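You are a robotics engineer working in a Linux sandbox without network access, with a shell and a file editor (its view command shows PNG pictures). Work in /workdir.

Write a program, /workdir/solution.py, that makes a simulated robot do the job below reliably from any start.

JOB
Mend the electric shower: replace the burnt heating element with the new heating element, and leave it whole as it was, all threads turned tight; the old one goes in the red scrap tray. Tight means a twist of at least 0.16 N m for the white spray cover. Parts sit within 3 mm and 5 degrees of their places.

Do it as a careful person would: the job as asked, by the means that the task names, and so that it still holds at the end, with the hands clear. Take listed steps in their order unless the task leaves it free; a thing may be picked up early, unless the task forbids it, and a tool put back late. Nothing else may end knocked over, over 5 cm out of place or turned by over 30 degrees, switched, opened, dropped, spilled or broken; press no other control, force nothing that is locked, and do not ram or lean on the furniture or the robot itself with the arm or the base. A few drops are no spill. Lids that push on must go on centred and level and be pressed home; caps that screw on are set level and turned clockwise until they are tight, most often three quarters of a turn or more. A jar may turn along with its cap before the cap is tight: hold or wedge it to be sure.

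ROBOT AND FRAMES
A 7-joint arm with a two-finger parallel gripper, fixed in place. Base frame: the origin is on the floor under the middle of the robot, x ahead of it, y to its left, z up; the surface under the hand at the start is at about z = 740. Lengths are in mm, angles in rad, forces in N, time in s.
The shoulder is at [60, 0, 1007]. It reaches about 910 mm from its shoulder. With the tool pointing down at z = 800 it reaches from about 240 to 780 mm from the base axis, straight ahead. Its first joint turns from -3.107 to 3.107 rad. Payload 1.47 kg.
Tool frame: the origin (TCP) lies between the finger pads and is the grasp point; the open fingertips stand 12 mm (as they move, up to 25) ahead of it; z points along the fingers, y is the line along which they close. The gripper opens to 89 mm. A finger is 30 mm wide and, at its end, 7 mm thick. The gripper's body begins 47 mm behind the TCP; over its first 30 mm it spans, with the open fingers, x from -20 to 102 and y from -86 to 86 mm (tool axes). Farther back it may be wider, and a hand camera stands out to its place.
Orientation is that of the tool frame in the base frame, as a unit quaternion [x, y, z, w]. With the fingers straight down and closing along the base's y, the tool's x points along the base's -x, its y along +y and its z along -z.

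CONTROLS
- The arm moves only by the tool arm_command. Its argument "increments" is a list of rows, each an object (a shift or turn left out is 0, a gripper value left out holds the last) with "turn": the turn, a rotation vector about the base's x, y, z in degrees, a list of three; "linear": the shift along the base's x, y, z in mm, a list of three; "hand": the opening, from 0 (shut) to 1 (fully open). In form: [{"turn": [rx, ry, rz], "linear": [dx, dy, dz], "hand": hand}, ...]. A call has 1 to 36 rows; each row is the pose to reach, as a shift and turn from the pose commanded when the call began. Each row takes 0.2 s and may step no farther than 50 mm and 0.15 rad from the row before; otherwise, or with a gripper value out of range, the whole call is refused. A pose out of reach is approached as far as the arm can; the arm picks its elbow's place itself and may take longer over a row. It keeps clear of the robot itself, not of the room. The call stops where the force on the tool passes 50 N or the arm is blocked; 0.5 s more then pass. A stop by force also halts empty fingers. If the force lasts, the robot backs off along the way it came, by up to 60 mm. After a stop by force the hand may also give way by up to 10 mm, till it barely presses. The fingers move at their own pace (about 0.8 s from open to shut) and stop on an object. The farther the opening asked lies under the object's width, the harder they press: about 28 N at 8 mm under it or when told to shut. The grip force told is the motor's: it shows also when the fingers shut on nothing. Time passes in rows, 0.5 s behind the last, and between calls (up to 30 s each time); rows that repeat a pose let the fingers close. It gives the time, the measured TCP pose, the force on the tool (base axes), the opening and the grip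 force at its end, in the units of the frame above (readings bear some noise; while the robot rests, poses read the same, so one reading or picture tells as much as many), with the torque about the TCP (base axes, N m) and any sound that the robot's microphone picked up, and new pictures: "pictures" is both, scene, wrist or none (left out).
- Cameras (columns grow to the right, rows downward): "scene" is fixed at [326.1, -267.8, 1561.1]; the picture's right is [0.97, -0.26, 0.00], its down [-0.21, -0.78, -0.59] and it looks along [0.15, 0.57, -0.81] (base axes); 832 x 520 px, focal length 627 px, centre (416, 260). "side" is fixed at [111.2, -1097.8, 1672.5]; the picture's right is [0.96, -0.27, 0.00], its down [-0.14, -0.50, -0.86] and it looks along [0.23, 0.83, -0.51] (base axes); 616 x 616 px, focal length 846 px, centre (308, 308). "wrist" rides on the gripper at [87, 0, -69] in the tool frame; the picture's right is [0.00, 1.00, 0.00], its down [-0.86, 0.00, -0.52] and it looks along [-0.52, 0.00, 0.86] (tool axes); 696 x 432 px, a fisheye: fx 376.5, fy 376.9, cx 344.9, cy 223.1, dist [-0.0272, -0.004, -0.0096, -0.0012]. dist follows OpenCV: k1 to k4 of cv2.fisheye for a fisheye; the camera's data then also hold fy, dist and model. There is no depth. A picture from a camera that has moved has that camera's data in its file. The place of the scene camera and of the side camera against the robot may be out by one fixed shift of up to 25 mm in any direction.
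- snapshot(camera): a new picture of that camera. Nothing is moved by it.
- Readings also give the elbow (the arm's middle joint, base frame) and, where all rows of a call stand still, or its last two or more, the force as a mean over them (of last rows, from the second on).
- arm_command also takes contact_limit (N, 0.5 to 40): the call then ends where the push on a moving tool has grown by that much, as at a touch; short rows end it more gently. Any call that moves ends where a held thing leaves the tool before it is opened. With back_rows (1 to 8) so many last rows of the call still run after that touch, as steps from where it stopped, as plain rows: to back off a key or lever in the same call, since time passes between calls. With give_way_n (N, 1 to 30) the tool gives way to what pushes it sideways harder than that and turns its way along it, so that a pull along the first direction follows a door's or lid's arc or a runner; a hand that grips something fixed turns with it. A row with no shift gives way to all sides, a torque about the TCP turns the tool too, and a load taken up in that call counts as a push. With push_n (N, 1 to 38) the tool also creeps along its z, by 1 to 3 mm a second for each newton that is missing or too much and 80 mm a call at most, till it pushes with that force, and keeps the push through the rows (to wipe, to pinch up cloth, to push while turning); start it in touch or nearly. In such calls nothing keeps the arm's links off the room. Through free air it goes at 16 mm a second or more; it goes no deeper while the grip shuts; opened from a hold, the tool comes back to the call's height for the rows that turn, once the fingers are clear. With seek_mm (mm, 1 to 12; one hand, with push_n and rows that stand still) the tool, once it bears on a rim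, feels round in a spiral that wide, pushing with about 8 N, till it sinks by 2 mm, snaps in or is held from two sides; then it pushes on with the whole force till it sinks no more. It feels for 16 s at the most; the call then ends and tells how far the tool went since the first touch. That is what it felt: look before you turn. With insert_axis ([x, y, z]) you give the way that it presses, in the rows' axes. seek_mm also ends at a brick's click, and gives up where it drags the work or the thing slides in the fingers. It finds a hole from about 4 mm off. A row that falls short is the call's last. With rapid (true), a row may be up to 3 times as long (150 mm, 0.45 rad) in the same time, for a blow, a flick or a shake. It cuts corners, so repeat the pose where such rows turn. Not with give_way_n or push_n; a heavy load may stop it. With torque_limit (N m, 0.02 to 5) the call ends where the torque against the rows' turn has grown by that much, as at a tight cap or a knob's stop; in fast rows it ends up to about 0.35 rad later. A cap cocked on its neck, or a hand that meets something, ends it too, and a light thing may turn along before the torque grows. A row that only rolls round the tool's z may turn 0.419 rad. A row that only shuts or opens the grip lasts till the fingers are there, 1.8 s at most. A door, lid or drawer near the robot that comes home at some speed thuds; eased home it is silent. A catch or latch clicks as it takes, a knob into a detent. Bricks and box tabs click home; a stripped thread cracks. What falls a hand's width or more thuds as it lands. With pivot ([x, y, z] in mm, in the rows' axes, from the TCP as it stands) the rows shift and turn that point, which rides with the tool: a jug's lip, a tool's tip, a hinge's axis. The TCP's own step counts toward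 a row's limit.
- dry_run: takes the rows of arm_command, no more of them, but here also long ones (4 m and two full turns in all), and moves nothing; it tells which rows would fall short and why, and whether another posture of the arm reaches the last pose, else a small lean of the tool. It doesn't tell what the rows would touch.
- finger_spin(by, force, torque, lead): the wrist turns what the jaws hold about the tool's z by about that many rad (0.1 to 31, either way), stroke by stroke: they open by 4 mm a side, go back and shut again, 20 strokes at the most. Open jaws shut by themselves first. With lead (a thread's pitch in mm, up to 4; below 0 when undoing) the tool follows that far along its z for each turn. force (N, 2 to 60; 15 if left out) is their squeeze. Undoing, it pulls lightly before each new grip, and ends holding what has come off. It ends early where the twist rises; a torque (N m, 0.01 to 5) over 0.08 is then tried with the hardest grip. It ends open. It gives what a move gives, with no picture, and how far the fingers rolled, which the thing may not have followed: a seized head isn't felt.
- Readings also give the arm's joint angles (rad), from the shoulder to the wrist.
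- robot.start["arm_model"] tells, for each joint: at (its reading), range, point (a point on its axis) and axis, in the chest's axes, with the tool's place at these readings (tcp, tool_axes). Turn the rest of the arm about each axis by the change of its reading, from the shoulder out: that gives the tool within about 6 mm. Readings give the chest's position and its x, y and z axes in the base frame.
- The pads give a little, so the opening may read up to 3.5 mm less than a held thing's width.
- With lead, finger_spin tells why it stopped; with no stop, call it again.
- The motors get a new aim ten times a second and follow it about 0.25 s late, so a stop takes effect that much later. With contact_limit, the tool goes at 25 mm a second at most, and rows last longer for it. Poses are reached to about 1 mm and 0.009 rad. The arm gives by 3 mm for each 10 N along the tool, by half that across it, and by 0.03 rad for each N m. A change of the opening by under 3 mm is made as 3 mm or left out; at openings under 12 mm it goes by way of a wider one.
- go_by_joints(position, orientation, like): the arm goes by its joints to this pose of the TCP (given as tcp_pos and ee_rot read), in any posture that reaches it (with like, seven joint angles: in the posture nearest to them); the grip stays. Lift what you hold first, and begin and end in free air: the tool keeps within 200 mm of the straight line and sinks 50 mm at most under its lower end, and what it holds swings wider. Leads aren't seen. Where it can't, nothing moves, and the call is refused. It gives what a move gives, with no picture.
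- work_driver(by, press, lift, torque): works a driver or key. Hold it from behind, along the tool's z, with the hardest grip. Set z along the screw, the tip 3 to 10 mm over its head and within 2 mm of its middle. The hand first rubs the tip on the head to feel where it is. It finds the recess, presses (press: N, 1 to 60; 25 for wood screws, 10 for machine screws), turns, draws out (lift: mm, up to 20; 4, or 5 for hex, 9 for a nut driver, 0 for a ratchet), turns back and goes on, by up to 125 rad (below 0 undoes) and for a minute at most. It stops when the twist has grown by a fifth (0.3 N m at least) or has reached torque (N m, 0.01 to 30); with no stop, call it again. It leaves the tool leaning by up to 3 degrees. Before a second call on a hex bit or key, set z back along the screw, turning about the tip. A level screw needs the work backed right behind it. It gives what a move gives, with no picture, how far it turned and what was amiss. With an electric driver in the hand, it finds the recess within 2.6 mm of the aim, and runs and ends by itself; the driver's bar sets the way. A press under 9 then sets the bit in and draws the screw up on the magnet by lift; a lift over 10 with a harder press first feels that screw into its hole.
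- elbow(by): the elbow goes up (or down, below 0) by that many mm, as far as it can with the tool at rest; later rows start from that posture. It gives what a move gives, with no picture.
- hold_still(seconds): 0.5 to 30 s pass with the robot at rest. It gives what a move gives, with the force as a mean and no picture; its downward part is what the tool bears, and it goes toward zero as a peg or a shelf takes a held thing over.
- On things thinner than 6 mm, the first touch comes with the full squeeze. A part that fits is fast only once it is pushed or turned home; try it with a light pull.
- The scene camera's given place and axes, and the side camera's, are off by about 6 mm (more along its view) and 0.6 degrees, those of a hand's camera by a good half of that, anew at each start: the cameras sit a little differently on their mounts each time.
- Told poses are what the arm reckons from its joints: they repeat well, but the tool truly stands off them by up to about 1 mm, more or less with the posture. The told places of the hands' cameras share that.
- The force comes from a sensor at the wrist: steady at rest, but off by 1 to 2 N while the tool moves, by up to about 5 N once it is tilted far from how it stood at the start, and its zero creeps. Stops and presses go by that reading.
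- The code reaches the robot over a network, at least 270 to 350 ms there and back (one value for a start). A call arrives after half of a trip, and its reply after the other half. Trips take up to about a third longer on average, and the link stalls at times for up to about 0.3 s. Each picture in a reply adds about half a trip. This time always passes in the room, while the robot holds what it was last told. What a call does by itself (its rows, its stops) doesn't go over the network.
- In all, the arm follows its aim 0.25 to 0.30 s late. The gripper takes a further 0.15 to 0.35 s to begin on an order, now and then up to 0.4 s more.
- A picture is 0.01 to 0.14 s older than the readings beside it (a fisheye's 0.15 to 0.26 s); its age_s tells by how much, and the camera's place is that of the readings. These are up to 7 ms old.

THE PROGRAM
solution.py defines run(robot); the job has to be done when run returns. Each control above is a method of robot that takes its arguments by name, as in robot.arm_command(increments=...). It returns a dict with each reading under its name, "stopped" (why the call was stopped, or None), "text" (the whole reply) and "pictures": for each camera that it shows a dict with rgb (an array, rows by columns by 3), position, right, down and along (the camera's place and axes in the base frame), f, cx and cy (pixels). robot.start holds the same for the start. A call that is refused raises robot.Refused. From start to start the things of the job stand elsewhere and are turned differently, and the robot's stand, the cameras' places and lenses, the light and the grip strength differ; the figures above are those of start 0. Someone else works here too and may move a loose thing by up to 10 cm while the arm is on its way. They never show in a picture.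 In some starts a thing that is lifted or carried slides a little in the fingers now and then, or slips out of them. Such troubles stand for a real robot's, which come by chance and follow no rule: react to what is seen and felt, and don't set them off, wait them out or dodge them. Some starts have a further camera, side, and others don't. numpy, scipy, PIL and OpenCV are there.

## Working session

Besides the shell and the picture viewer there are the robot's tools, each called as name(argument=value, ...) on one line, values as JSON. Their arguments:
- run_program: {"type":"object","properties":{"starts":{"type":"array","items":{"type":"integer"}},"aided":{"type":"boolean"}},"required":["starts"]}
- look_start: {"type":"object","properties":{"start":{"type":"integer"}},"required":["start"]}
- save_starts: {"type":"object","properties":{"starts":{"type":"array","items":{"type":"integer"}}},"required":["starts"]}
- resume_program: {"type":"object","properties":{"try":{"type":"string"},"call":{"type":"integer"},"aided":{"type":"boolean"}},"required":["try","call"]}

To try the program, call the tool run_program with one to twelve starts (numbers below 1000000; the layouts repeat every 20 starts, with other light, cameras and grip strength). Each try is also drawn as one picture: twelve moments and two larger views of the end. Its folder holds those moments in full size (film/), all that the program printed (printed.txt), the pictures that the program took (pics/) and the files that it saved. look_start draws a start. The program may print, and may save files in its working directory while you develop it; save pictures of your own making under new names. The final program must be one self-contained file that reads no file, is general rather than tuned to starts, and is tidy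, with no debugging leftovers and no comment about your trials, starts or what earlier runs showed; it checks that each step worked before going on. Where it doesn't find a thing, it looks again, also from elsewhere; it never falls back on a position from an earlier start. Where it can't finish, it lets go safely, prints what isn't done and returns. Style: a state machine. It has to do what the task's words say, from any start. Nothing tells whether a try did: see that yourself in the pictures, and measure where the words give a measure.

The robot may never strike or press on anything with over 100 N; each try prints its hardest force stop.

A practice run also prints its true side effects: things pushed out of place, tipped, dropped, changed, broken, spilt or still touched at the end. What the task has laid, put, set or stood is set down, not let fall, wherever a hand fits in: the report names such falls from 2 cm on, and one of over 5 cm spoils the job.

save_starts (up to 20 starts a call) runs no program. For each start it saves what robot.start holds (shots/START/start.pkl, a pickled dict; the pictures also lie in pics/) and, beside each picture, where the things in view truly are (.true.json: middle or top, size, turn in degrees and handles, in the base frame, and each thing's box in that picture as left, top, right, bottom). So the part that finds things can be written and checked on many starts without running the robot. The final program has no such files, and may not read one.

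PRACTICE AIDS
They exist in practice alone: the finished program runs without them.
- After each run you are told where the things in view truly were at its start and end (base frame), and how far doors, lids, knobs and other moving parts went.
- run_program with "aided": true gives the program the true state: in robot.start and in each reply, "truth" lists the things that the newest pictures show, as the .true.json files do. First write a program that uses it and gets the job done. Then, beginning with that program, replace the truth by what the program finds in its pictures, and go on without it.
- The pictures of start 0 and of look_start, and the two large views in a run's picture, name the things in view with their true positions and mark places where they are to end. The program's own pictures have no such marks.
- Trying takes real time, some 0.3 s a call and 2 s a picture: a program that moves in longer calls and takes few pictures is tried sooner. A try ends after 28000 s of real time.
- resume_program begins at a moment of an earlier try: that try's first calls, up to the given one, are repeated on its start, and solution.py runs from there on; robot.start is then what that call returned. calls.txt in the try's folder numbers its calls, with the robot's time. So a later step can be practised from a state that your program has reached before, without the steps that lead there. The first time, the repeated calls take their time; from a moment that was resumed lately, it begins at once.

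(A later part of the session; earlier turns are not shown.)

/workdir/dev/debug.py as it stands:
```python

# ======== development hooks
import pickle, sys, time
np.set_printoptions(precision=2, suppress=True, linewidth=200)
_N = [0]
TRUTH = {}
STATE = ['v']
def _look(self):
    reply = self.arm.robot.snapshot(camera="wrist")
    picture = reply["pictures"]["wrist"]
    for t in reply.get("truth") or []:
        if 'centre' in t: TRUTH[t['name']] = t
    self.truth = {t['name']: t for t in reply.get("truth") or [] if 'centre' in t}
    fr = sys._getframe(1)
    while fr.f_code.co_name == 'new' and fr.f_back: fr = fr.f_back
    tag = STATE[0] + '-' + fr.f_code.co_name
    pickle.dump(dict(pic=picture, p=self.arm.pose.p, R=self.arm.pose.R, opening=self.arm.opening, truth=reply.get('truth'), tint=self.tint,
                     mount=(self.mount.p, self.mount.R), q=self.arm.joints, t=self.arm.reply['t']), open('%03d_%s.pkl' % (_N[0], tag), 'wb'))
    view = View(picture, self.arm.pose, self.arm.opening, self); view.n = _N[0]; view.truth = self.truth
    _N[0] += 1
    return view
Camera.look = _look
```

```bash
cd /workdir/dev; ls; wc -l src/*.py; cat build.sh; cat src/10_base.py src/20_arm.py
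```

```text
build.sh
c1.py
c2.py
c3.py
c4.py
c5.py
c6.py
d0.py
d1.py
debug.py
debug2.py
e1.py
e10.py
e11.py
e2.py
e3.py
e4.py
e5.py
e6.py
e7.py
e8.py
e9.py
explib.py
fix6.npy
g1.py
geo.py
ik1.py
ik2.py
k1.py
k2.py
k3.py
k4.py
k5.py
layouts.pkl
m1.py
mont.py
off.py
p1.py
show.sh
src
sum.sh
t1.py
t2.py
t3.py
t4.py
t5.py
v1.py
v2.py
v3.py
  116 src/10_base.py
  171 src/20_arm.py
  126 src/30_camera.py
  274 src/40_vision.py
  151 src/50_plan.py
   89 src/55_scout.py
  417 src/60_job.py
 1344 total
#!/bin/bash
# build.sh final | dev | <experiment files...>
cd /workdir/dev
if [ "$1" = final ]; then cat src/*.py > ../solution.py
elif [ "$1" = dev ]; then cat src/*.py debug.py debug2.py > ../solution.py
else cat src/*.py debug.py "$@" > ../solution.py; fi
python3 -m py_compile ../solution.py && wc -l ../solution.py; rm -rf ../__pycache__
"""Mends the electric shower: cover off, cup off, burnt element into the scrap tray,
new element in, cup on, cover screwed tight.  Everything is found with the wrist camera.

Lengths are in mm and forces in N; headings and tilts are in degrees.
"""
import itertools
from functools import cached_property, lru_cache

import cv2
import numpy as np
from scipy import ndimage
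from scipy.optimize import least_squares
from scipy.spatial import ConvexHull
from scipy.spatial.transform import Rotation

X, Y, UP = np.eye(3)


class Trouble(Exception):
    """A step did not work out."""


class Slipped(Trouble):
    """The thing that was held has left the fingers."""


# ---------------------------------------------------------------- geometry

def rotation(vector):
    """Rotation matrix of a rotation vector in rad."""
    return cv2.Rodrigues(np.asarray(vector, float))[0]


def rotation_vector(matrix):
    return Rotation.from_matrix(matrix).as_rotvec()


def turn(axis, degrees):
    return rotation(np.asarray(axis) * np.radians(degrees))


def direction(heading):
    return turn(UP, heading) @ X


def heading_of(vector):
    return float(np.degrees(np.arctan2(vector[1], vector[0])))


def wrap(degrees):
    return (degrees + 180.0) % 360.0 - 180.0


def level_distance(a, b):
    return float(np.hypot(a[0] - b[0], a[1] - b[1]))


def tilt_of(axis):
    """Angle between a unit vector and the vertical."""
    return float(np.degrees(np.arccos(np.clip(axis[2], -1, 1))))


class Pose:
    """A place p and axes R.  `pose @ other` chains two poses, `pose @ points` carries points."""

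    def __init__(self, p, R=np.eye(3)):
        self.p, self.R = np.array(p, float), np.array(R, float)

    def __matmul__(self, other):
        if isinstance(other, Pose):
            return Pose(self.p + self.R @ other.p, self.R @ other.R)
        return np.asarray(other, float) @ self.R.T + self.p

    def inverse(self):
        return Pose(-self.R.T @ self.p, self.R.T)

    def shifted(self, shift):
        return Pose(self.p + shift, self.R)

    def at_height(self, z):
        return Pose([self.p[0], self.p[1], z], self.R)

    def nudged(self, step):
        """Shifted by step[:3] and turned about its origin by the rotation vector step[3:]."""
        return Pose(self.p + step[:3], rotation(step[3:6]) @ self.R)

    def step_to(self, other):
        return np.r_[other.p - self.p, rotation_vector(other.R @ self.R.T)]


def hand_axes(heading, pitch=0.0, lean=0.0):
    """Tool axes with the camera on the side `heading` and the fingers down, then pitched
    towards that side and leant across it."""
    return turn(UP, heading) @ turn(X, lean) @ turn(Y, -pitch) @ np.diag([1.0, -1.0, -1.0])


def hand_with(point_in_hand, place, axes):
    """The tool pose with these axes that brings a point of the tool frame to a place."""
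    return Pose(np.asarray(place) - axes @ np.asarray(point_in_hand), axes)


def straight_way(start, goal, pace=40.0):
    """Poses from a start (left out) to a goal, at most `pace` mm and 8 degrees apart."""
    step = start.step_to(goal)
    count = int(max(np.linalg.norm(step[:3]) / pace, np.linalg.norm(step[3:]) / 0.14)) + 1
    return [start.nudged(step * index / count) for index in range(1, count + 1)]


def box_corners(low, high):
    return np.array(list(itertools.product(*zip(low, high))), float)


def circle(radius, z, count=36):
    angle = np.arange(count) * 2 * np.pi / count
    return np.c_[radius * np.cos(angle), radius * np.sin(angle), np.full(count, float(z))]


# ---------------------------------------------------------------- the arm

OPEN = 89.0
FINGER_HALF_WIDTH = 15.0


def fingertip(opening):
    """How far the fingertips stand ahead of the TCP at an opening."""
    return float(np.interp(opening, [0, 22, 40, 60, OPEN], [22.0, 22.5, 21.7, 18.7, 9.6]))


def finger_boxes(opening):
    """Boxes (low corner, high corner) in the tool frame that hold the fingers and their links."""
    tip, inner = fingertip(opening), opening / 2
    steps = [(0, 7, 0, 17), (0, 11, 17, 40), (0, 17, 40, 50), (0, 30, 50, 60)]
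    return [(np.array([-FINGER_HALF_WIDTH, min(ys), tip - back]), np.array([FINGER_HALF_WIDTH, max(ys), tip - front]))
            for near, far, front, back in steps
            for ys in ((inner + near, inner + far), (-inner - near, -inner - far))]


class Kinematics:
    """Forward and inverse kinematics from the arm model that the robot tells."""

    def __init__(self, start):
        model = start["arm_model"]
        chest = Pose(start["chest position"], np.array(start["chest axes"]).T)
        self.zero = np.array(model["at"])
        self.points = chest @ model["point"]
        self.axes = np.array(model["axis"]) @ chest.R.T
        self.axes /= np.linalg.norm(self.axes, axis=1, keepdims=True)
        self.tool = chest @ Pose(model["tcp"], np.array(model["tool_axes"]).T)
        self.shoulder = self.points[1]
        self.low, self.high = np.array(model["range"]).T + [[0.15], [-0.15]]
        self.low[[3, 5]] = 0.7, -0.7        # the elbow stays bent, the hand off the forearm
        self.high[[3, 5]] = 2.95, 2.4

    def bearing(self, place):
        """Heading from the shoulder to a place."""
        return heading_of(np.asarray(place) - self.shoulder)

    def forward(self, q):
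        """The tool's pose, and a point and the axis of each joint."""
        R, shift, points, axes = np.eye(3), np.zeros(3), [], []
        for point, axis, angle in zip(self.points, self.axes, q - self.zero):
            points.append(R @ point + shift)
            axes.append(R @ axis)
            R = R @ rotation(axis * angle)
            shift = points[-1] - R @ point
        return Pose(shift, R) @ self.tool, np.array(points), np.array(axes)

    def solve(self, goal, seed):
        """Joint angles near the seed, with its swing of the elbow, that reach a pose; or None."""
        q, free = np.array(seed, float), [0, 1, 3, 4, 5, 6]
        for _ in range(40):
            tool, points, axes = self.forward(q)
            error = tool.step_to(goal) / [300, 300, 300, 1, 1, 1]
            if np.linalg.norm(error) < 1e-3:
                return q
            jacobian = np.c_[np.cross(axes, tool.p - points) / 300, axes].T[:, free]
            step = jacobian.T @ np.linalg.solve(jacobian @ jacobian.T + 1e-3 * np.eye(6), error)
            q[free] += step * min(1.0, 0.4 / np.abs(step).max())
        return None

    def excess(self, q):
        """How far a posture lies outside of the joints' easy ranges."""
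        return np.inf if q is None else max(np.max(self.low - q), np.max(q - self.high), 0.0)

    def follow(self, q, *goals):
        """Joint angles at the end of the straight ways from a posture through some poses; or None."""
        allowed = self.excess(q) + 0.03
        for goal in goals:
            for pose in straight_way(self.forward(q)[0], goal, pace=80.0):
                q = self.solve(pose, q)
                if self.excess(q) > allowed:
                    return None
        return q

    def joint_way(self, first, last):
        """The tool's poses as the joints go evenly from one posture to another."""
        return [self.forward(q)[0] for q in np.linspace(first, last, int(np.abs(last - first).max() / 0.1) + 2)]

    def posture(self, goal, *then):
        """An elbow-up posture for a pose, from which the further poses lie straight on; or None."""
        if np.linalg.norm(goal @ [0, 0, -247] - self.shoulder) > 722:
            return None
        bearing = self.bearing(goal.p)
        roll = np.radians(wrap(bearing - heading_of(np.cross(goal.R[:, 1], -UP))))
        for twist in (0.0, -1.2, 1.2):
            q = self.solve(goal, [np.radians(bearing), 0.4, 0, 1.7, twist, 1.0, roll - twist])
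            if q is None:
                continue
            q[[4, 6]] = np.radians(wrap(np.degrees(q[[4, 6]])))
            if self.excess(q) == 0 and self.follow(q, *then) is not None:
                return q
        return None


class Arm:
    """The robot's controls in terms of absolute poses."""

    def __init__(self, robot):
        self.robot = robot
        self.kinematics = Kinematics(robot.start)
        self.holding = False
        self.read(robot.start)
        self.aim = self.pose

    def read(self, reply):
        self.reply = reply
        self.pose = Pose(reply["tcp_pos"], Rotation.from_quat(reply["ee_rot"]).as_matrix())
        self.joints = np.array(reply["joint angles"], float)
        self.opening = float(reply["opening"])
        self.force = np.array(reply.get("mean force", reply["force"]), float)
        self.twist = float(reply["wrist_torque"][2])

    def check_hold(self):
        if self.holding and (self.opening < 6 or "left the tool" in self.reply["text"]):
            self.holding = False
            raise Slipped("the fingers are empty")

    def trace(self, poses, opening=None, **limits):
        """Goes through poses, one a row.  With a contact or torque limit, tells whether that ended it."""
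        for first in range(0, len(poses), 20):
            part = poses[first:first + 20]
            rows = [{"linear": step[:3].tolist(), "turn": np.degrees(step[3:]).tolist()}
                    for step in map(self.aim.step_to, part)]
            if opening is not None:
                rows[0]["hand"] = opening / OPEN
            self.read(self.robot.arm_command(increments=rows, **limits))
            stopped, short = self.reply["stopped"] or "", "out of reach" in self.reply["text"]
            strayed = not limits and np.linalg.norm(self.pose.p - part[-1].p) > 2 and np.linalg.norm(self.force) < 3
            self.aim = self.pose if stopped or short or strayed else part[-1]
            self.check_hold()
            if limits and "asked" in stopped:
                return True
            if stopped or short:
                raise Trouble("a move fell short: " + (stopped or "out of reach"))
        return False

    def move(self, goal, pace=40.0, rest=0, **options):
        return self.trace(straight_way(self.aim, goal, pace) + [goal] * rest, **options)

    def shift(self, shift, **options):
        return self.move(self.aim.shifted(shift), **options)

    def lower(self, goal, limit=8.0):
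        """Goes straight to a pose near things, where nothing should be met."""
        start = self.aim
        if self.move(goal, pace=5.0, contact_limit=limit):
            self.move(start)
            raise Trouble("something is in the way")

    def settle(self, goal, within=0.4):
        """Goes to a pose in free air and works off the error that the readings show."""
        self.move(goal, rest=1)
        for _ in range(4):
            error = goal.p - self.pose.p
            if np.linalg.norm(error) <= within:
                break
            self.shift(0.7 * error, rest=1)

    def grip(self, opening):
        self.holding = False
        self.move(self.aim, opening=opening, rest=2)

    def bear(self, force, seconds=1.0, **options):
        """Pushes along the tool with a force."""
        self.read(self.robot.arm_command(increments=[{}] * round(seconds / 0.2), push_n=force, **options))
        self.aim = self.pose
        self.check_hold()
```

```bash
cd /workdir/dev; cat src/30_camera.py src/40_vision.py
```

```text
# ---------------------------------------------------------------- the wrist camera

class Camera:
    """The wrist camera: its place on the tool and the tint of the table in its pictures."""

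    def __init__(self, arm):
        self.arm = arm
        picture = arm.robot.start["pictures"]["wrist"]
        axes = np.array([picture["right"], picture["down"], picture["along"]]).T
        self.mount = arm.pose.inverse() @ Pose(picture["position"], Rotation.from_matrix(axes).as_matrix())
        self.tint = table_tint(picture["rgb"])

    def look(self):
        picture = self.arm.robot.snapshot(camera="wrist")["pictures"]["wrist"]
        return View(picture, self.arm.pose, self.arm.opening, self)

    def aimed(self, target, distance, heading, pitch):
        """The tool pose in which the camera looks at a target from a distance."""
        return hand_with(self.mount @ [0, 0, distance], target, hand_axes(heading, pitch))


class View:
    """One fisheye picture with the pose of the tool that took it."""

    def __init__(self, picture, hand, opening, camera):
        self.rgb, self.hand, self.opening, self.camera = picture["rgb"], hand, opening, camera
        self.colour = log_colour(self.rgb)
        self.focal = np.array([picture["f"], picture["fy"]])
        self.centre = np.array([picture["cx"], picture["cy"]])
        self.bend = np.r_[np.asarray(picture["dist"])[::-1], 1.0]

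    @property
    def eye(self):
        return self.hand @ self.camera.mount

    def project(self, points):
        local = self.eye.inverse() @ points
        radius = np.linalg.norm(local[..., :2], axis=-1) + 1e-9
        angle = np.minimum(np.arctan2(radius, local[..., 2]), 1.3)
        return local[..., :2] * (angle * np.polyval(self.bend, angle ** 2) / radius)[..., None] * self.focal + self.centre

    def ray(self, pixels):
        flat = (np.asarray(pixels, float) - self.centre) / self.focal
        bent = np.linalg.norm(flat, axis=-1) + 1e-9
        angle = bent
        for _ in range(12):
            angle = bent / np.polyval(self.bend, angle ** 2)
        return np.concatenate([flat * (np.sin(angle) / bent)[..., None], np.cos(angle)[..., None]], -1) @ self.eye.R.T

    def hit(self, pixels, frame):
        """Where the rays of pixels meet the xy plane of a frame from above, in that frame."""
        rays, origin = self.ray(pixels) @ frame.R, frame.inverse() @ self.eye.p
        return origin - rays * (origin[2] / np.minimum(rays[..., 2], -1e-3))[..., None]

    def shows(self, materials, grid):
        """For a grid of points: how much each looks like each material, and whether it is in plain view."""
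        pixels = self.project(grid).astype(np.float32)
        colour = np.moveaxis(cv2.remap(self.colour, pixels, None, cv2.INTER_LINEAR) - self.camera.tint, 2, 0)
        clear = cv2.remap(self.clear, pixels, None, cv2.INTER_NEAREST)[..., None]
        return np.dstack([material(*colour) for material in materials]) * clear, clear

    @cached_property
    def clear(self):
        """1 on the pixels that neither the fingers nor the rim of the lens hide."""
        rows, columns = np.indices(self.rgb.shape[:2])
        mask = (np.hypot(columns - self.centre[0], rows - self.centre[1]) < 0.95 * self.focal[0]).astype(np.uint8)
        for low, high in finger_boxes(self.opening):
            outline = self.project(self.hand @ box_corners(low - 0.7, high + 0.7))
            cv2.fillConvexPoly(mask, cv2.convexHull(outline.round().astype(np.int32)), 0)
        return mask


def ramp(value, zero, one):
    return np.clip((value - zero) / (one - zero), 0, 1).astype(np.float32)


def log_colour(rgb):
    level = np.log(cv2.GaussianBlur(rgb.astype(np.float32), (0, 0), 0.8) + 4)
    return np.dstack([level[..., 0] - level[..., 1], level[..., 2] - level[..., 1], level.mean(2)])


def table_tint(rgb):
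    """The commonest colour of a picture taken over the table."""
    colours = log_colour(rgb)[::3, ::3].reshape(-1, 3)
    colours = colours[(colours[:, 2] > 3.3) & (colours[:, 0] < -0.05)]
    tint = np.median(colours, axis=0)
    for reach in (0.15, 0.08):
        tint = np.median(colours[np.linalg.norm(colours[:, :2] - tint[:2], axis=1) < reach], axis=0)
    return tint



# Materials: how much a colour looks like each, from 0 to 1.  Redness, blueness and
# brightness are logarithms, and 0 on the table.

def table(red, blue, light):
    return ramp(red, 0.17, 0.11) * ramp(abs(blue), 0.24, 0.16) * ramp(light, -1.5, -1.2)


def pale(red, blue, light):
    return ramp(red, 0.08, 0.18) * ramp(red, 0.42, 0.34) * ramp(blue, -0.2, -0.05) * ramp(light, -0.45, 0.05)


def white(red, blue, light):
    return pale(red, blue, light) * ramp(light, 0.3, 0.5)


def sooty(red, blue, light):
    return ramp(red, 0.1, 0.2) * ramp(red, 0.75, 0.55) * ramp(light, 0.0, -0.3)


def brass(red, blue, light):
    return ramp(blue, -0.22, -0.5) * ramp(red, 0.15, 0.3)


def wood(red, blue, light):
    return ramp(red, 0.2, 0.38) * ramp(red, 0.85, 0.7) * ramp(blue, 0.04, -0.06)


def red_plastic(red, blue, light):
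    return ramp(red, 0.45, 0.75) * ramp(blue, -0.15, -0.05)


def blue_plastic(red, blue, light):
    return ramp(blue - red, 0.12, 0.36)

# ---------------------------------------------------------------- finding things by their outlines

def cylinder(radius, bottom, top, y=0.0):
    return np.vstack([circle(radius, bottom), circle(radius, top)]) + y * Y


class Shape:
    """A thing as convex parts, each with the material that it shows (None: any other).

    `lying` is its pose when it rests on a surface at the origin, turned to heading 0;
    `headings` are the turns about the vertical at which it looks different.
    """

    def __init__(self, name, parts, lying=Pose(0 * UP), headings=(0,)):
        self.name, self.parts, self.lying, self.headings = name, parts, lying, headings
        self.kinds = list(dict.fromkeys(kind for kind, _ in parts if kind))
        self.points = np.vstack([points for _, points in parts])
        self.radius = float(np.linalg.norm(self.points, axis=1).max())

    def paint(self, project, pose, size, eye):
        """The share of each material in each pixel of a square picture, as seen from the eye."""
        canvas = np.zeros((3 * size, 3 * size, 3), np.uint8)
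        parts = [(kind, pose @ points) for kind, points in self.parts]
        for kind, points in sorted(parts, key=lambda part: -np.linalg.norm(part[1].mean(0) - eye)):
            outline = cv2.convexHull(((3 * project(points) + 1) * 16).round().astype(np.int32))
            cv2.fillConvexPoly(canvas, outline, [255 * (kind == other) for other in self.kinds], shift=4)
        shares = cv2.resize(canvas, (size, size), interpolation=cv2.INTER_AREA)
        return shares[..., :len(self.kinds)].astype(np.float32) / 255


# An element's z runs from its pins to its head, its y along the row of pins.
ELEMENT_HALF, ELEMENT_RADIUS, PIN_ROW = 27.0, 9.0, (-8.0, 0.0, 8.0)
HEAD, COLLAR = box_corners([-7, -10, 15], [7, 10, 27]), box_corners([-7, -13, -19], [7, 13, -14])
PINS = [(brass, cylinder(1.5, -ELEMENT_HALF, -19, y)) for y in PIN_ROW]
NEW_ELEMENT, BURNT_ELEMENT = (
    Shape(name, [(kind, HEAD), (kind, cylinder(8.3, -14, 15)), (kind, COLLAR)] + PINS,
          Pose(ELEMENT_RADIUS * UP, turn(Y, -90)), range(0, 360, 15))
    for name, kind in (("new heating element", pale), ("burnt heating element", sooty)))
PLUG = Shape("pins", [(kind, points + 23 * UP) for kind, points in PINS + [(None, COLLAR)]])
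CUP_RADIUS, CUP_HEIGHT = 23.6, 62.0
CUP = Shape("blue cup", [(blue_plastic, cylinder(CUP_RADIUS, -CUP_HEIGHT / 2, CUP_HEIGHT / 2))], Pose(CUP_HEIGHT / 2 * UP))
# The cover's origin lies in the plane of its outer ring of spray holes.
COVER_RADIUS, COVER_SKIRT, KNOB_RADIUS, KNOB_TOP = 56.5, 77.0, 20.0, 18.0
COVER = Shape("spray cover", [(None, cylinder(COVER_RADIUS, -COVER_SKIRT, -5)), (white, cylinder(52, -1, 0)),
                              (None, cylinder(KNOB_RADIUS, 2, KNOB_TOP))], Pose(COVER_SKIRT * UP))
TRAY = Shape("scrap tray", [(red_plastic, box_corners([-64, -44, -14], [64, 44, 14]))], Pose(14 * UP), range(0, 180, 10))
BOARD = Shape("element board", [(wood, box_corners([-65, -25, -9], [65, 25, 9]))], Pose(9 * UP), range(0, 180, 10))
# The shower's origin lies on its axis at the height of the table; its pipe points along its x.
PLATE_TOP, SOCKET_TOP, ELEMENT_SEAT, CUP_SEAT, COVER_SEAT = 70.0, 79.0, 98.0, 101.0, 139.0
BASE = [(wood, box_corners([-65, -85, 0], [105, 85, 16])), (wood, box_corners([-18, -75, 16], [18, 75, 43]))]
SHOWER = Shape("shower", BASE + [(None, cylinder(COVER_RADIUS, 35, COVER_SEAT))], headings=range(0, 360, 6))
SHOWER_BODY = Shape("shower body", BASE + [(None, cylinder(COVER_RADIUS, 16, SOCKET_TOP)),
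                                           (None, box_corners([0, -15, 16], [115, 15, 62]))])

SLIDE = np.eye(6)[:2]


def swivel(axis, lever, offset=0 * UP):
    """The turn about an axis that moves a point at that lever by 1 mm, for a thing that is offset from the axis."""
    return np.r_[np.cross(axis, offset), axis][None] / lever


class Patch:
    """A straightened cut-out of a view round the place where a shape is expected."""

    def __init__(self, view, shape, centre, margin=14.0):
        self.shape, self.eye = shape, view.eye.p
        self.distance = np.linalg.norm(centre - self.eye)
        along = (centre - self.eye) / self.distance
        right = np.cross(view.eye.R[:, 1], along)
        right /= np.linalg.norm(right)
        self.axes = np.c_[right, np.cross(along, right), along]
        self.scale = max(self.distance / view.focal[0], shape.radius / 70)
        self.size = int(2 * (shape.radius + margin) / self.scale)
        offsets = (np.moveaxis(np.indices((self.size, self.size))[::-1], 0, 2) - (self.size - 1) / 2) * self.scale
        grid = centre + offsets @ self.axes[:, :2].T
        self.seen, self.clear = view.shows(shape.kinds, grid)

    def project(self, points):
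        local = (points - self.eye) @ self.axes
        return local[:, :2] * self.distance / np.maximum(local[:, 2:], 10) / self.scale + (self.size - 1) / 2

    def painted(self, pose):
        return self.shape.paint(self.project, pose, self.size, self.eye)

    def mismatch(self, pose, blur):
        return cv2.GaussianBlur((self.painted(pose) - self.seen) * self.clear, (0, 0), blur).ravel()

    def overlap(self, pose):
        """Areas of the intersection and the union of the painted shape with what is seen near it."""
        painted = self.painted(pose)
        near = ndimage.maximum_filter(painted.max(2), 2 * int(4 / self.scale) + 1)[..., None] * self.clear
        return (np.minimum(painted, self.seen) * near).sum(), (np.maximum(painted, self.seen) * near).sum()


def fit_shape(views, shape, guess, freedoms, stiffness=0.02, blurs=(5, 2.5, 1.2)):
    """Moves a shape from a guess along its freedoms till it covers what the views show.

    Gives the pose and how well it agrees, from 0 to 1.  The stiffness holds each freedom at the guess.
    """
    amounts, prior = np.zeros(len(freedoms)), np.diag(np.broadcast_to(stiffness, len(freedoms)))
    pose, patches = guess, []
    for blur in blurs:
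        patches = [Patch(view, shape, pose.p) for view in views]
        probe = 0.5 * blur * min(patch.scale for patch in patches)

        def mismatch(at):
            return np.concatenate([patch.mismatch(guess.nudged(at @ freedoms), blur) for patch in patches])

        for _ in range(5):
            slopes = np.array([mismatch(amounts + step) - mismatch(amounts - step)
                               for step in probe * np.eye(len(freedoms))]) / (2 * probe)
            step = np.linalg.solve(slopes @ slopes.T + prior, -slopes @ mismatch(amounts) - prior @ amounts)
            amounts += np.clip(step, -6 * probe, 6 * probe)
            if np.abs(step).max() < 0.1 * probe:
                break
        pose = guess.nudged(amounts @ freedoms)
    shared, union = np.sum([patch.overlap(pose) for patch in patches], axis=0)
    return pose, float(shared / max(union, 30.0))


def search(view, shape, surface, cell=2.0):
    """Places where a shape may lie on a surface (a grid of points), as (score, pose)."""
    top = max((shape.lying @ points)[:, 2].max() for kind, points in shape.parts if kind)
    seen = cv2.split(view.shows(shape.kinds, surface + 0.9 * top * UP)[0])
    size = 2 * int(shape.radius / cell) + 13
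    best, headings = np.zeros((2, *surface.shape[:2]), np.float32)
    for heading in shape.headings:
        painted = shape.paint(lambda points: points[:, 1::-1] / cell + size // 2,
                              Pose(0 * UP, turn(UP, heading)) @ shape.lying, size, 1e4 * UP)
        score = 0.0
        for inside, image in zip(np.moveaxis(painted, 2, 0), seen):
            around = ndimage.maximum_filter(inside, 11) - ndimage.maximum_filter(inside, 3)
            weight = np.sqrt(inside.sum()) / np.sqrt(painted.sum((0, 1))).sum()
            score = score + weight * cv2.filter2D(image, -1, inside / inside.sum() - around / around.sum())
        headings[score > best], best = heading, np.maximum(best, score)
    peaks = np.argwhere((best > 0.3) & (best == ndimage.maximum_filter(best, size // 2)))
    return [(float(best[i, j]), Pose(surface[i, j], turn(UP, headings[i, j])) @ shape.lying) for i, j in peaks]


# ---------------------------------------------------------------- the cover's spray holes

RINGS = ((30.0, 2.0, 16), (38.0, 1.0, 22), (46.0, 0.0, 28))        # radius, height, holes
SPRAY_HOLES = np.vstack([circle(*ring) for ring in RINGS])


def dark_dots(view):
    """Middles of the small dark dots on a light ground, in pixels."""
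    grey = cv2.GaussianBlur(view.rgb.astype(np.float32).mean(2), (0, 0), 1.0)
    ground = cv2.morphologyEx(grey, cv2.MORPH_CLOSE, cv2.getStructuringElement(cv2.MORPH_ELLIPSE, (13, 13)))
    depth = (ground - grey) / np.maximum(ground, 60) * view.clear
    labels, _ = ndimage.label(depth > 0.12)
    dots = []
    for label, window in enumerate(ndimage.find_objects(labels), 1):
        weight = np.where(labels[window] == label, depth[window] - 0.1, 0)
        if max(weight.shape) <= 15 and (weight > 0).sum() >= 4 and weight.max() > 0.08:
            row, column = ndimage.center_of_mass(weight)
            dots.append([window[1].start + column, window[0].start + row])
    return np.array(dots).reshape(-1, 2)


def pair_holes(view, dots, pose, within):
    """The dots that lie within so many mm of a spray hole, and those holes."""
    gaps = np.linalg.norm(dots[:, None] - view.project(pose @ SPRAY_HOLES), axis=2)
    close = gaps.min(1) * np.linalg.norm(pose.p - view.eye.p) / view.focal[0] < within
    return dots[close], SPRAY_HOLES[gaps.argmin(1)[close]]


def fit_cover(view, guess, level=True):
    """The cover's pose from its spray holes near a guess, with the dots and holes that were paired; or None."""
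    dots = dark_dots(view)
    dots = dots[np.linalg.norm(view.hit(dots, guess), axis=1) < 70]
    if len(dots) < 16:
        return None
    # First the axis, where most dots fall on the three rings; then the turn about it.
    shifts = np.array(list(itertools.product(np.arange(-14, 15.0), np.arange(-14, 15.0), [0])))
    radii = np.array([ring[0] for ring in RINGS])
    votes = []
    for rise in np.arange(-15, 16, 3.0):
        flat = view.hit(dots, guess @ Pose((rise + 1) * UP))
        off = np.abs(np.linalg.norm(flat - shifts[:, None], axis=2)[..., None] - radii).min(2)
        count = np.exp(-off ** 2).sum(1)
        votes.append((count.max(), *(shifts[count.argmax()] + rise * UP)))
    pose = guess @ Pose(max(votes)[1:])
    pose = max((pose @ Pose(0 * UP, turn(UP, angle)) for angle in np.arange(0, 180, 1.0)),
               key=lambda turned: len(pair_holes(view, dots, turned, 1.6)[0]))
    freedoms = np.eye(6)[[0, 1, 2, 5]] if level else np.eye(6)
    for within in (3.0, 2.0, 1.0):
        pixels, holes = pair_holes(view, dots, pose, within)
        if len(pixels) < max(16, 0.55 * len(dots)):
            return None
        fit = least_squares(lambda x: (view.project(pose.nudged(x @ freedoms) @ holes) - pixels).ravel(),
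                            np.zeros(len(freedoms)), loss="soft_l1", f_scale=0.5, x_scale="jac")
        pose = pose.nudged(fit.x @ freedoms)
    return pose, pixels, holes


def calibrate(camera, views, guess, height):
    """Corrects the camera's place on the tool from several views of the cover at a known height.

    Gives the cover's pose."""
    told, sightings = camera.mount, []
    for view in views:
        found = fit_cover(view, guess)
        if found and len(found[1]) >= 30:
            pose, pixels, holes = found
            if sightings and pose.R[:, 0] @ sightings[0][1].R[:, 0] < 0:    # the holes repeat after half a turn
                holes = holes * [-1, -1, 1]
            sightings.append((view, pose, pixels, holes))
    if len(sightings) < 6:
        raise Trouble("the spray holes were not seen from enough sides")
    start = sightings[0][1].at_height(height)

    def cover(x):
        return start.nudged(np.r_[x[:2], 0, 0, 0, x[2]])

    def errors(x):
        camera.mount = told.nudged(x[3:])
        misses = [(view.project(cover(x) @ holes) - pixels).ravel() for view, _, pixels, holes in sightings]
        return np.concatenate(misses + [x[3:6] / 10, x[6:] / 0.02])

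    fit = least_squares(errors, np.zeros(9), loss="soft_l1", f_scale=0.5, x_scale="jac")
    if np.median(np.abs(errors(fit.x))) > 1.5:
        camera.mount = told
        raise Trouble("the views of the cover disagree")
    return cover(fit.x)



def measure(views, shape, guess):
    """The pose of a thing that rests near a guess, or None if the views don't show it there."""
    if shape is COVER:
        found = fit_cover(views[-1], guess)
        return found and found[0]
    freedoms = SLIDE if len(shape.headings) == 1 else np.vstack([SLIDE, swivel(UP, shape.radius)])
    pose, agreement = fit_shape(views, shape, guess, freedoms)
    return pose if agreement > (0.5 if brass in shape.kinds else 0.7) else None


def measure_held(view, shape, in_hand):
    """The pose in the tool frame of the held cover or cup, or None if the view doesn't show it."""
    hand, guess = view.hand, view.hand @ in_hand
    if shape is COVER:
        found = fit_cover(view, guess, level=False)
        return found and hand.inverse() @ found[0]
    freedoms = np.vstack([np.c_[hand.R.T[[0, 2]], np.zeros((2, 3))], swivel(hand.R[:, 1], 30)])
    pose, agreement = fit_shape([view], shape, guess, freedoms, stiffness=0.05)
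    if pose.R[:, 2] @ guess.R[:, 2] > np.cos(np.radians(6)):        # the outline cannot tell so slight a tilt
        pose, agreement = fit_shape([view], shape, guess, freedoms[:2], stiffness=0.05)
    return hand.inverse() @ pose if agreement > 0.8 else None


# ---------------------------------------------------------------- pins and socket

def find_pins(view, tips):
    """The pose of the tips of the held element's pins, level with an expected pose; or None."""
    expected = tips @ Pose(4 * UP)
    patch = Patch(view, PLUG, expected.p)
    guesses = [expected @ Pose([x, y, 0]) for x in range(-24, 25, 3) for y in (-2, 0, 2)]
    guess = min(guesses, key=lambda pose: np.square(patch.mismatch(pose, 2.0)).sum())
    pose, agreement = fit_shape([view], PLUG, guess, SLIDE, stiffness=0.002, blurs=(2.5, 1.5))
    return pose @ Pose(-4 * UP) if agreement > 0.4 else None


def find_socket(view, socket):
    """The pose of the socket's top from its three holes, near an expected pose; or None."""
    dots = view.hit(dark_dots(view), socket)
    dots = dots[(np.abs(dots[:, 0]) < 9) & (np.abs(dots[:, 1]) < 13)]
    rows = [np.array(row) for row in itertools.combinations(dots[dots[:, 1].argsort()], 3)]
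    misses = [np.abs(row - row.mean(0) - np.outer(PIN_ROW, Y)).max() for row in rows]
    if not rows or min(misses) > 1.2:
        return None
    return socket @ Pose(rows[int(np.argmin(misses))].mean(0))
```

```bash
cd /workdir/dev; cat src/50_plan.py src/55_scout.py
```

```text
# ---------------------------------------------------------------- what stands on the table

class Solid:
    """The upright prism under a convex part."""

    def __init__(self, points):
        self.sides, self.top = ConvexHull(points[:, :2]).equations, points[:, 2].max()

    def gaps(self, points):
        return np.maximum((points[..., :2] @ self.sides[:, :2].T + self.sides[:, 2]).max(-1), points[..., 2] - self.top)


class Bench:
    """The table, the known things on it, and the patches that no picture showed bare."""

    CELL, CORNER, CELLS = 4.0, np.array([100.0, -950.0]), (225, 475)
    TALL, LEAN = 272.0, 0.2     # whatever is unknown counts as a leaflet that tall, leaning back by that slope

    def __init__(self, height):
        self.height = height
        self.poses, self.solids = {}, {}
        self.table = np.ones(self.CELLS, bool)
        self.gap_to_unknown = np.zeros(self.CELLS)

    def put(self, shape, pose):
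        self.poses[shape] = pose
        self.solids[shape] = [Solid(pose @ points) for _, points in shape.parts]

    def take(self, shape):
        self.poses.pop(shape, None)
        self.solids.pop(shape, None)

    def surface(self, corner=CORNER, cells=CELLS, cell=CELL):
        """A grid of points on the table."""
        level = corner + np.moveaxis(np.indices(cells), 0, 2) * cell
        return np.dstack([level, np.full(cells, self.height)])

    def lookup(self, chart, points):
        cells = np.clip(((points[..., :2] - self.CORNER) / self.CELL).round().astype(int), 0, np.array(self.CELLS) - 1)
        return chart[cells[..., 0], cells[..., 1]]

    def gaps(self, points, skip=()):
        """How far points are from the known things."""
        gaps = [solid.gaps(points) for shape, solids in self.solids.items() if shape not in skip for solid in solids]
        return np.min(gaps + [np.full(points.shape[:-1], 1e3)], axis=0)

    def chart(self, views):
        grid = self.surface()
        bare = np.dstack([view.shows([table], grid)[0] for view in views]).max(2) > 0.6
        patches, _ = ndimage.label(ndimage.binary_opening(bare | (self.gaps(grid) < 14), iterations=3))
        self.table = patches == np.bincount(patches[patches > 0]).argmax()
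        self.table |= ~ndimage.binary_opening(~self.table, np.ones((9, 9)), border_value=1)
        unknown = ~self.table
        unknown[:int(np.median(self.table.argmax(0)[self.table.any(0)])) + 6] = False      # before the front edge
        self.gap_to_unknown = ndimage.distance_transform_edt(~unknown) * self.CELL

    def clearance(self, points, skip=()):
        """The least gap between points and all that stands on the table."""
        above = points[:, 2] - self.height
        unknown = np.maximum(self.lookup(self.gap_to_unknown, points - np.outer(above, self.LEAN * X)), above - self.TALL)
        return float(np.minimum(unknown, self.gaps(points, skip)).min())

    def spots(self, near, room):
        """Free places on the table, the best first: with so much room round them, and near a place."""
        grid = self.surface()[::5, ::5].reshape(-1, 3)
        free = np.minimum(self.lookup(ndimage.distance_transform_edt(self.table) * self.CELL, grid), self.gaps(grid))
        merit = np.minimum(free, room) - 0.2 * np.linalg.norm(grid - near, axis=1)
        return [grid[index] for index in np.argsort(-merit)[:400] if free[index] > 0.55 * room]


# ---------------------------------------------------------------- getting about

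def box_surface(low, high, spacing):
    edges = [np.linspace(a, b, int((b - a) / spacing) + 2) for a, b in zip(low, high)]
    points = np.array(list(itertools.product(*edges)))
    return points[np.any((points == low) | (points == high), axis=1)]


HAND_BODY = np.vstack([box_surface([-20, -86, -77], [102, 86, -47], 24), box_surface([62, -25, -95], [112, 25, -47], 24),
                       box_surface([-75, -30, -135], [-35, 30, -85], 24)]
                      + [circle(52, z, 12) for z in range(-290, -79, 35)])


@lru_cache(maxsize=None)
def finger_points(opening):
    return np.vstack([box_surface(low, high, 9) for low, high in finger_boxes(opening)])


class Pilot:
    """Takes the hand, and what it holds, from place to place without meeting anything."""

    MARGIN = 14.0

    def __init__(self, arm, camera, bench):
        self.arm, self.camera, self.bench, self.kinematics = arm, camera, bench, arm.kinematics
        self.load = np.zeros((0, 3))

    def clearance(self, pose):
        points = pose @ np.vstack([HAND_BODY, finger_points(round(self.arm.opening)), self.load])
        return min(self.bench.clearance(points), points[:, 2].min() - self.bench.height)

    def can_work(self, pose, opening, skip=(), margin=4.0):
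        """Whether the hand fits into a pose down among things."""
        body = pose @ HAND_BODY
        return (min(self.bench.clearance(body), body[:, 2].min() - self.bench.height) >= 9
                and self.bench.clearance(pose @ finger_points(opening), skip) >= margin)

    def ways(self, goal, then):
        """Ways to a pose, the lowest first: straight, or as the joints would go if the wrist has to turn over."""
        kinematics, start = self.kinematics, self.arm.aim
        posture = kinematics.posture(goal, *then)
        heights = np.arange(min(start.p[2], goal.p[2]), self.bench.height + 420, 20)
        for by_joints, height in itertools.product((False, True), heights):
            first, last = start.at_height(max(height, start.p[2])), goal.at_height(max(height, goal.p[2]))
            if not by_joints:
                way = [first] + straight_way(first, last)
            else:
                ends = kinematics.follow(self.arm.joints, first), posture if posture is None else kinematics.follow(posture, last)
                if ends[0] is None or ends[1] is None:
                    continue
                way = [first] + kinematics.joint_way(*ends)[1:-1] + [last]
            if all(self.clearance(pose) >= self.MARGIN for pose in way) and (
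                    by_joints or kinematics.follow(self.arm.joints, *way, goal, *then) is not None):
                yield way

    def travel(self, goal, *then):
        """Goes to a pose, in a posture from which the further poses lie straight on."""
        way = next(self.ways(goal, then), None)
        if way is None:
            raise Trouble("there is no free way for the hand")
        corners = [self.arm.aim] + way + [goal]
        self.arm.trace([pose for a, b in zip(corners, corners[1:]) if np.abs(a.step_to(b)).max() > 1e-3
                        for pose in straight_way(a, b)] + [goal])

    def viewpoint(self, target, distance, side=0.0, pitch=31.0):
        """A free pose for a look at a target, as near as may be to one asked; or None."""
        for extra, swing, tip in itertools.product((0, 60, 140), (0, 40, -40, 90, -90), (0, -16, 16, -31, 30)):
            pose = self.camera.aimed(target, distance + extra, self.kinematics.bearing(target) + side + swing, pitch + tip)
            if self.clearance(pose) >= self.MARGIN and self.kinematics.posture(pose) is not None:
                return pose
        return None

    def look_at(self, target, distance, side=0.0, pitch=31.0):
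        """A view of a target from above; `side` is the camera's heading, counted from the arm's."""
        pose = self.viewpoint(target, distance, side, pitch)
        if pose is None:
            raise Trouble("a place cannot be looked at")
        self.travel(pose)
        return self.camera.look()


# ---------------------------------------------------------------- looking for things

class Scout:
    """Finds the shower and the loose things, and enters them on the bench."""

    def __init__(self, pilot):
        self.pilot, self.camera, self.bench = pilot, pilot.camera, pilot.bench
        self.views = []

    def sweep(self, side=0.0):
        """Views of the whole table from high up."""
        kinematics = self.pilot.kinematics
        foot = np.r_[kinematics.shoulder[:2], self.bench.height]
        bearings = (-32, 8, 45) if kinematics.bearing(self.pilot.arm.pose.p) < 8 else (45, 8, -32)
        return [self.pilot.look_at(foot + 520 * direction(bearing), 500, side) for bearing in bearings]

    def candidates(self, shape, views, around=None, rise=0.0):
        """Likely poses of a thing, the best first: all over the table, or round a place."""
        corner, cells = (Bench.CORNER, 2 * np.array(Bench.CELLS)) if around is None else (around[:2] - 200, (200, 200))
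        surface = self.bench.surface(corner, cells, 2.0) + rise * UP
        on_table, poses = ndimage.binary_fill_holes(self.bench.table), []
        for _, pose in sorted((hit for view in views for hit in search(view, shape, surface)), key=lambda hit: -hit[0]):
            if self.bench.lookup(on_table, pose.p) and all(level_distance(pose.p, other.p) > 20 for other in poses):
                poses.append(pose)
        return poses[:4]

    def spot(self, shape, views, around=None):
        """Enters a thing on the bench if the views show it, and gives its pose; or None."""
        for guess in self.candidates(shape, views, around):
            pose = measure(views, shape, guess)
            if pose:
                self.bench.put(shape, pose)
                return pose
        return None

    def find(self, shape):
        """The pose of a loose thing: it is looked for where it was last, then all over the table."""
        for side in (0, 50):
            for place in self.places(shape, side):
                pose = self.spot(shape, [self.pilot.look_at(place, 300, side)], around=place)
                if pose:
                    return pose
        self.bench.take(shape)
        raise Trouble(f"the {shape.name} was not found")

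    def places(self, shape, side):
        if shape in self.bench.poses:
            yield self.bench.poses[shape].p
        for pose in self.candidates(shape, self.sweep(side)):
            if self.pilot.viewpoint(pose.p, 300, side):
                yield pose.p

    def survey(self, side):
        """Finds the shower and charts the table.  Gives the shower's pose."""
        views = self.sweep(side)
        for guess in self.candidates(COVER, views, rise=COVER_SEAT - COVER_SKIRT):
            views.append(self.pilot.look_at(guess.p, 280, side))
            cover = measure(views, COVER, guess)
            if cover:
                self.views = views + [self.pilot.look_at(cover.p + [x, y, -COVER_SEAT], 430, side)
                                      for x, y in ((-130, -170), (-130, 170), (10, 170))]
                return self.chart(cover)
        raise Trouble("the shower was not found")

    def calibrate(self, height):
        """Corrects the camera on the cover, whose height is known, and charts the table anew."""
        cover = self.bench.poses[COVER].at_height(height)
        self.views += [self.pilot.look_at(cover.p, distance, side, pitch) for distance, side, pitch in (
            (170, 0, 25), (150, 90, 0), (160, 140, -5), (250, 70, 15),
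            (250, -70, 15), (160, -140, -5), (150, -90, 0), (150, 0, 0))]
        return self.chart(calibrate(self.camera, self.views, cover, height))

    def chart(self, cover):
        foot = cover.p - COVER_SEAT * UP
        wide = [view for view in self.views if view.eye.p[2] > foot[2] + 350]
        patches = [Patch(view, SHOWER, foot) for view in wide]
        guess = max((Pose(foot, turn(UP, heading)) for heading in SHOWER.headings),
                    key=lambda pose: sum(patch.overlap(pose)[0] for patch in patches))
        shower, _ = fit_shape(wide, SHOWER, guess, swivel(UP, 100))
        self.bench.height = foot[2]
        self.bench.put(SHOWER_BODY, shower)
        self.bench.put(COVER, cover)
        self.bench.chart(self.views)
        for shape in (TRAY, BOARD, NEW_ELEMENT):
            self.spot(shape, wide)
        self.bench.chart(self.views)
        return shower
```

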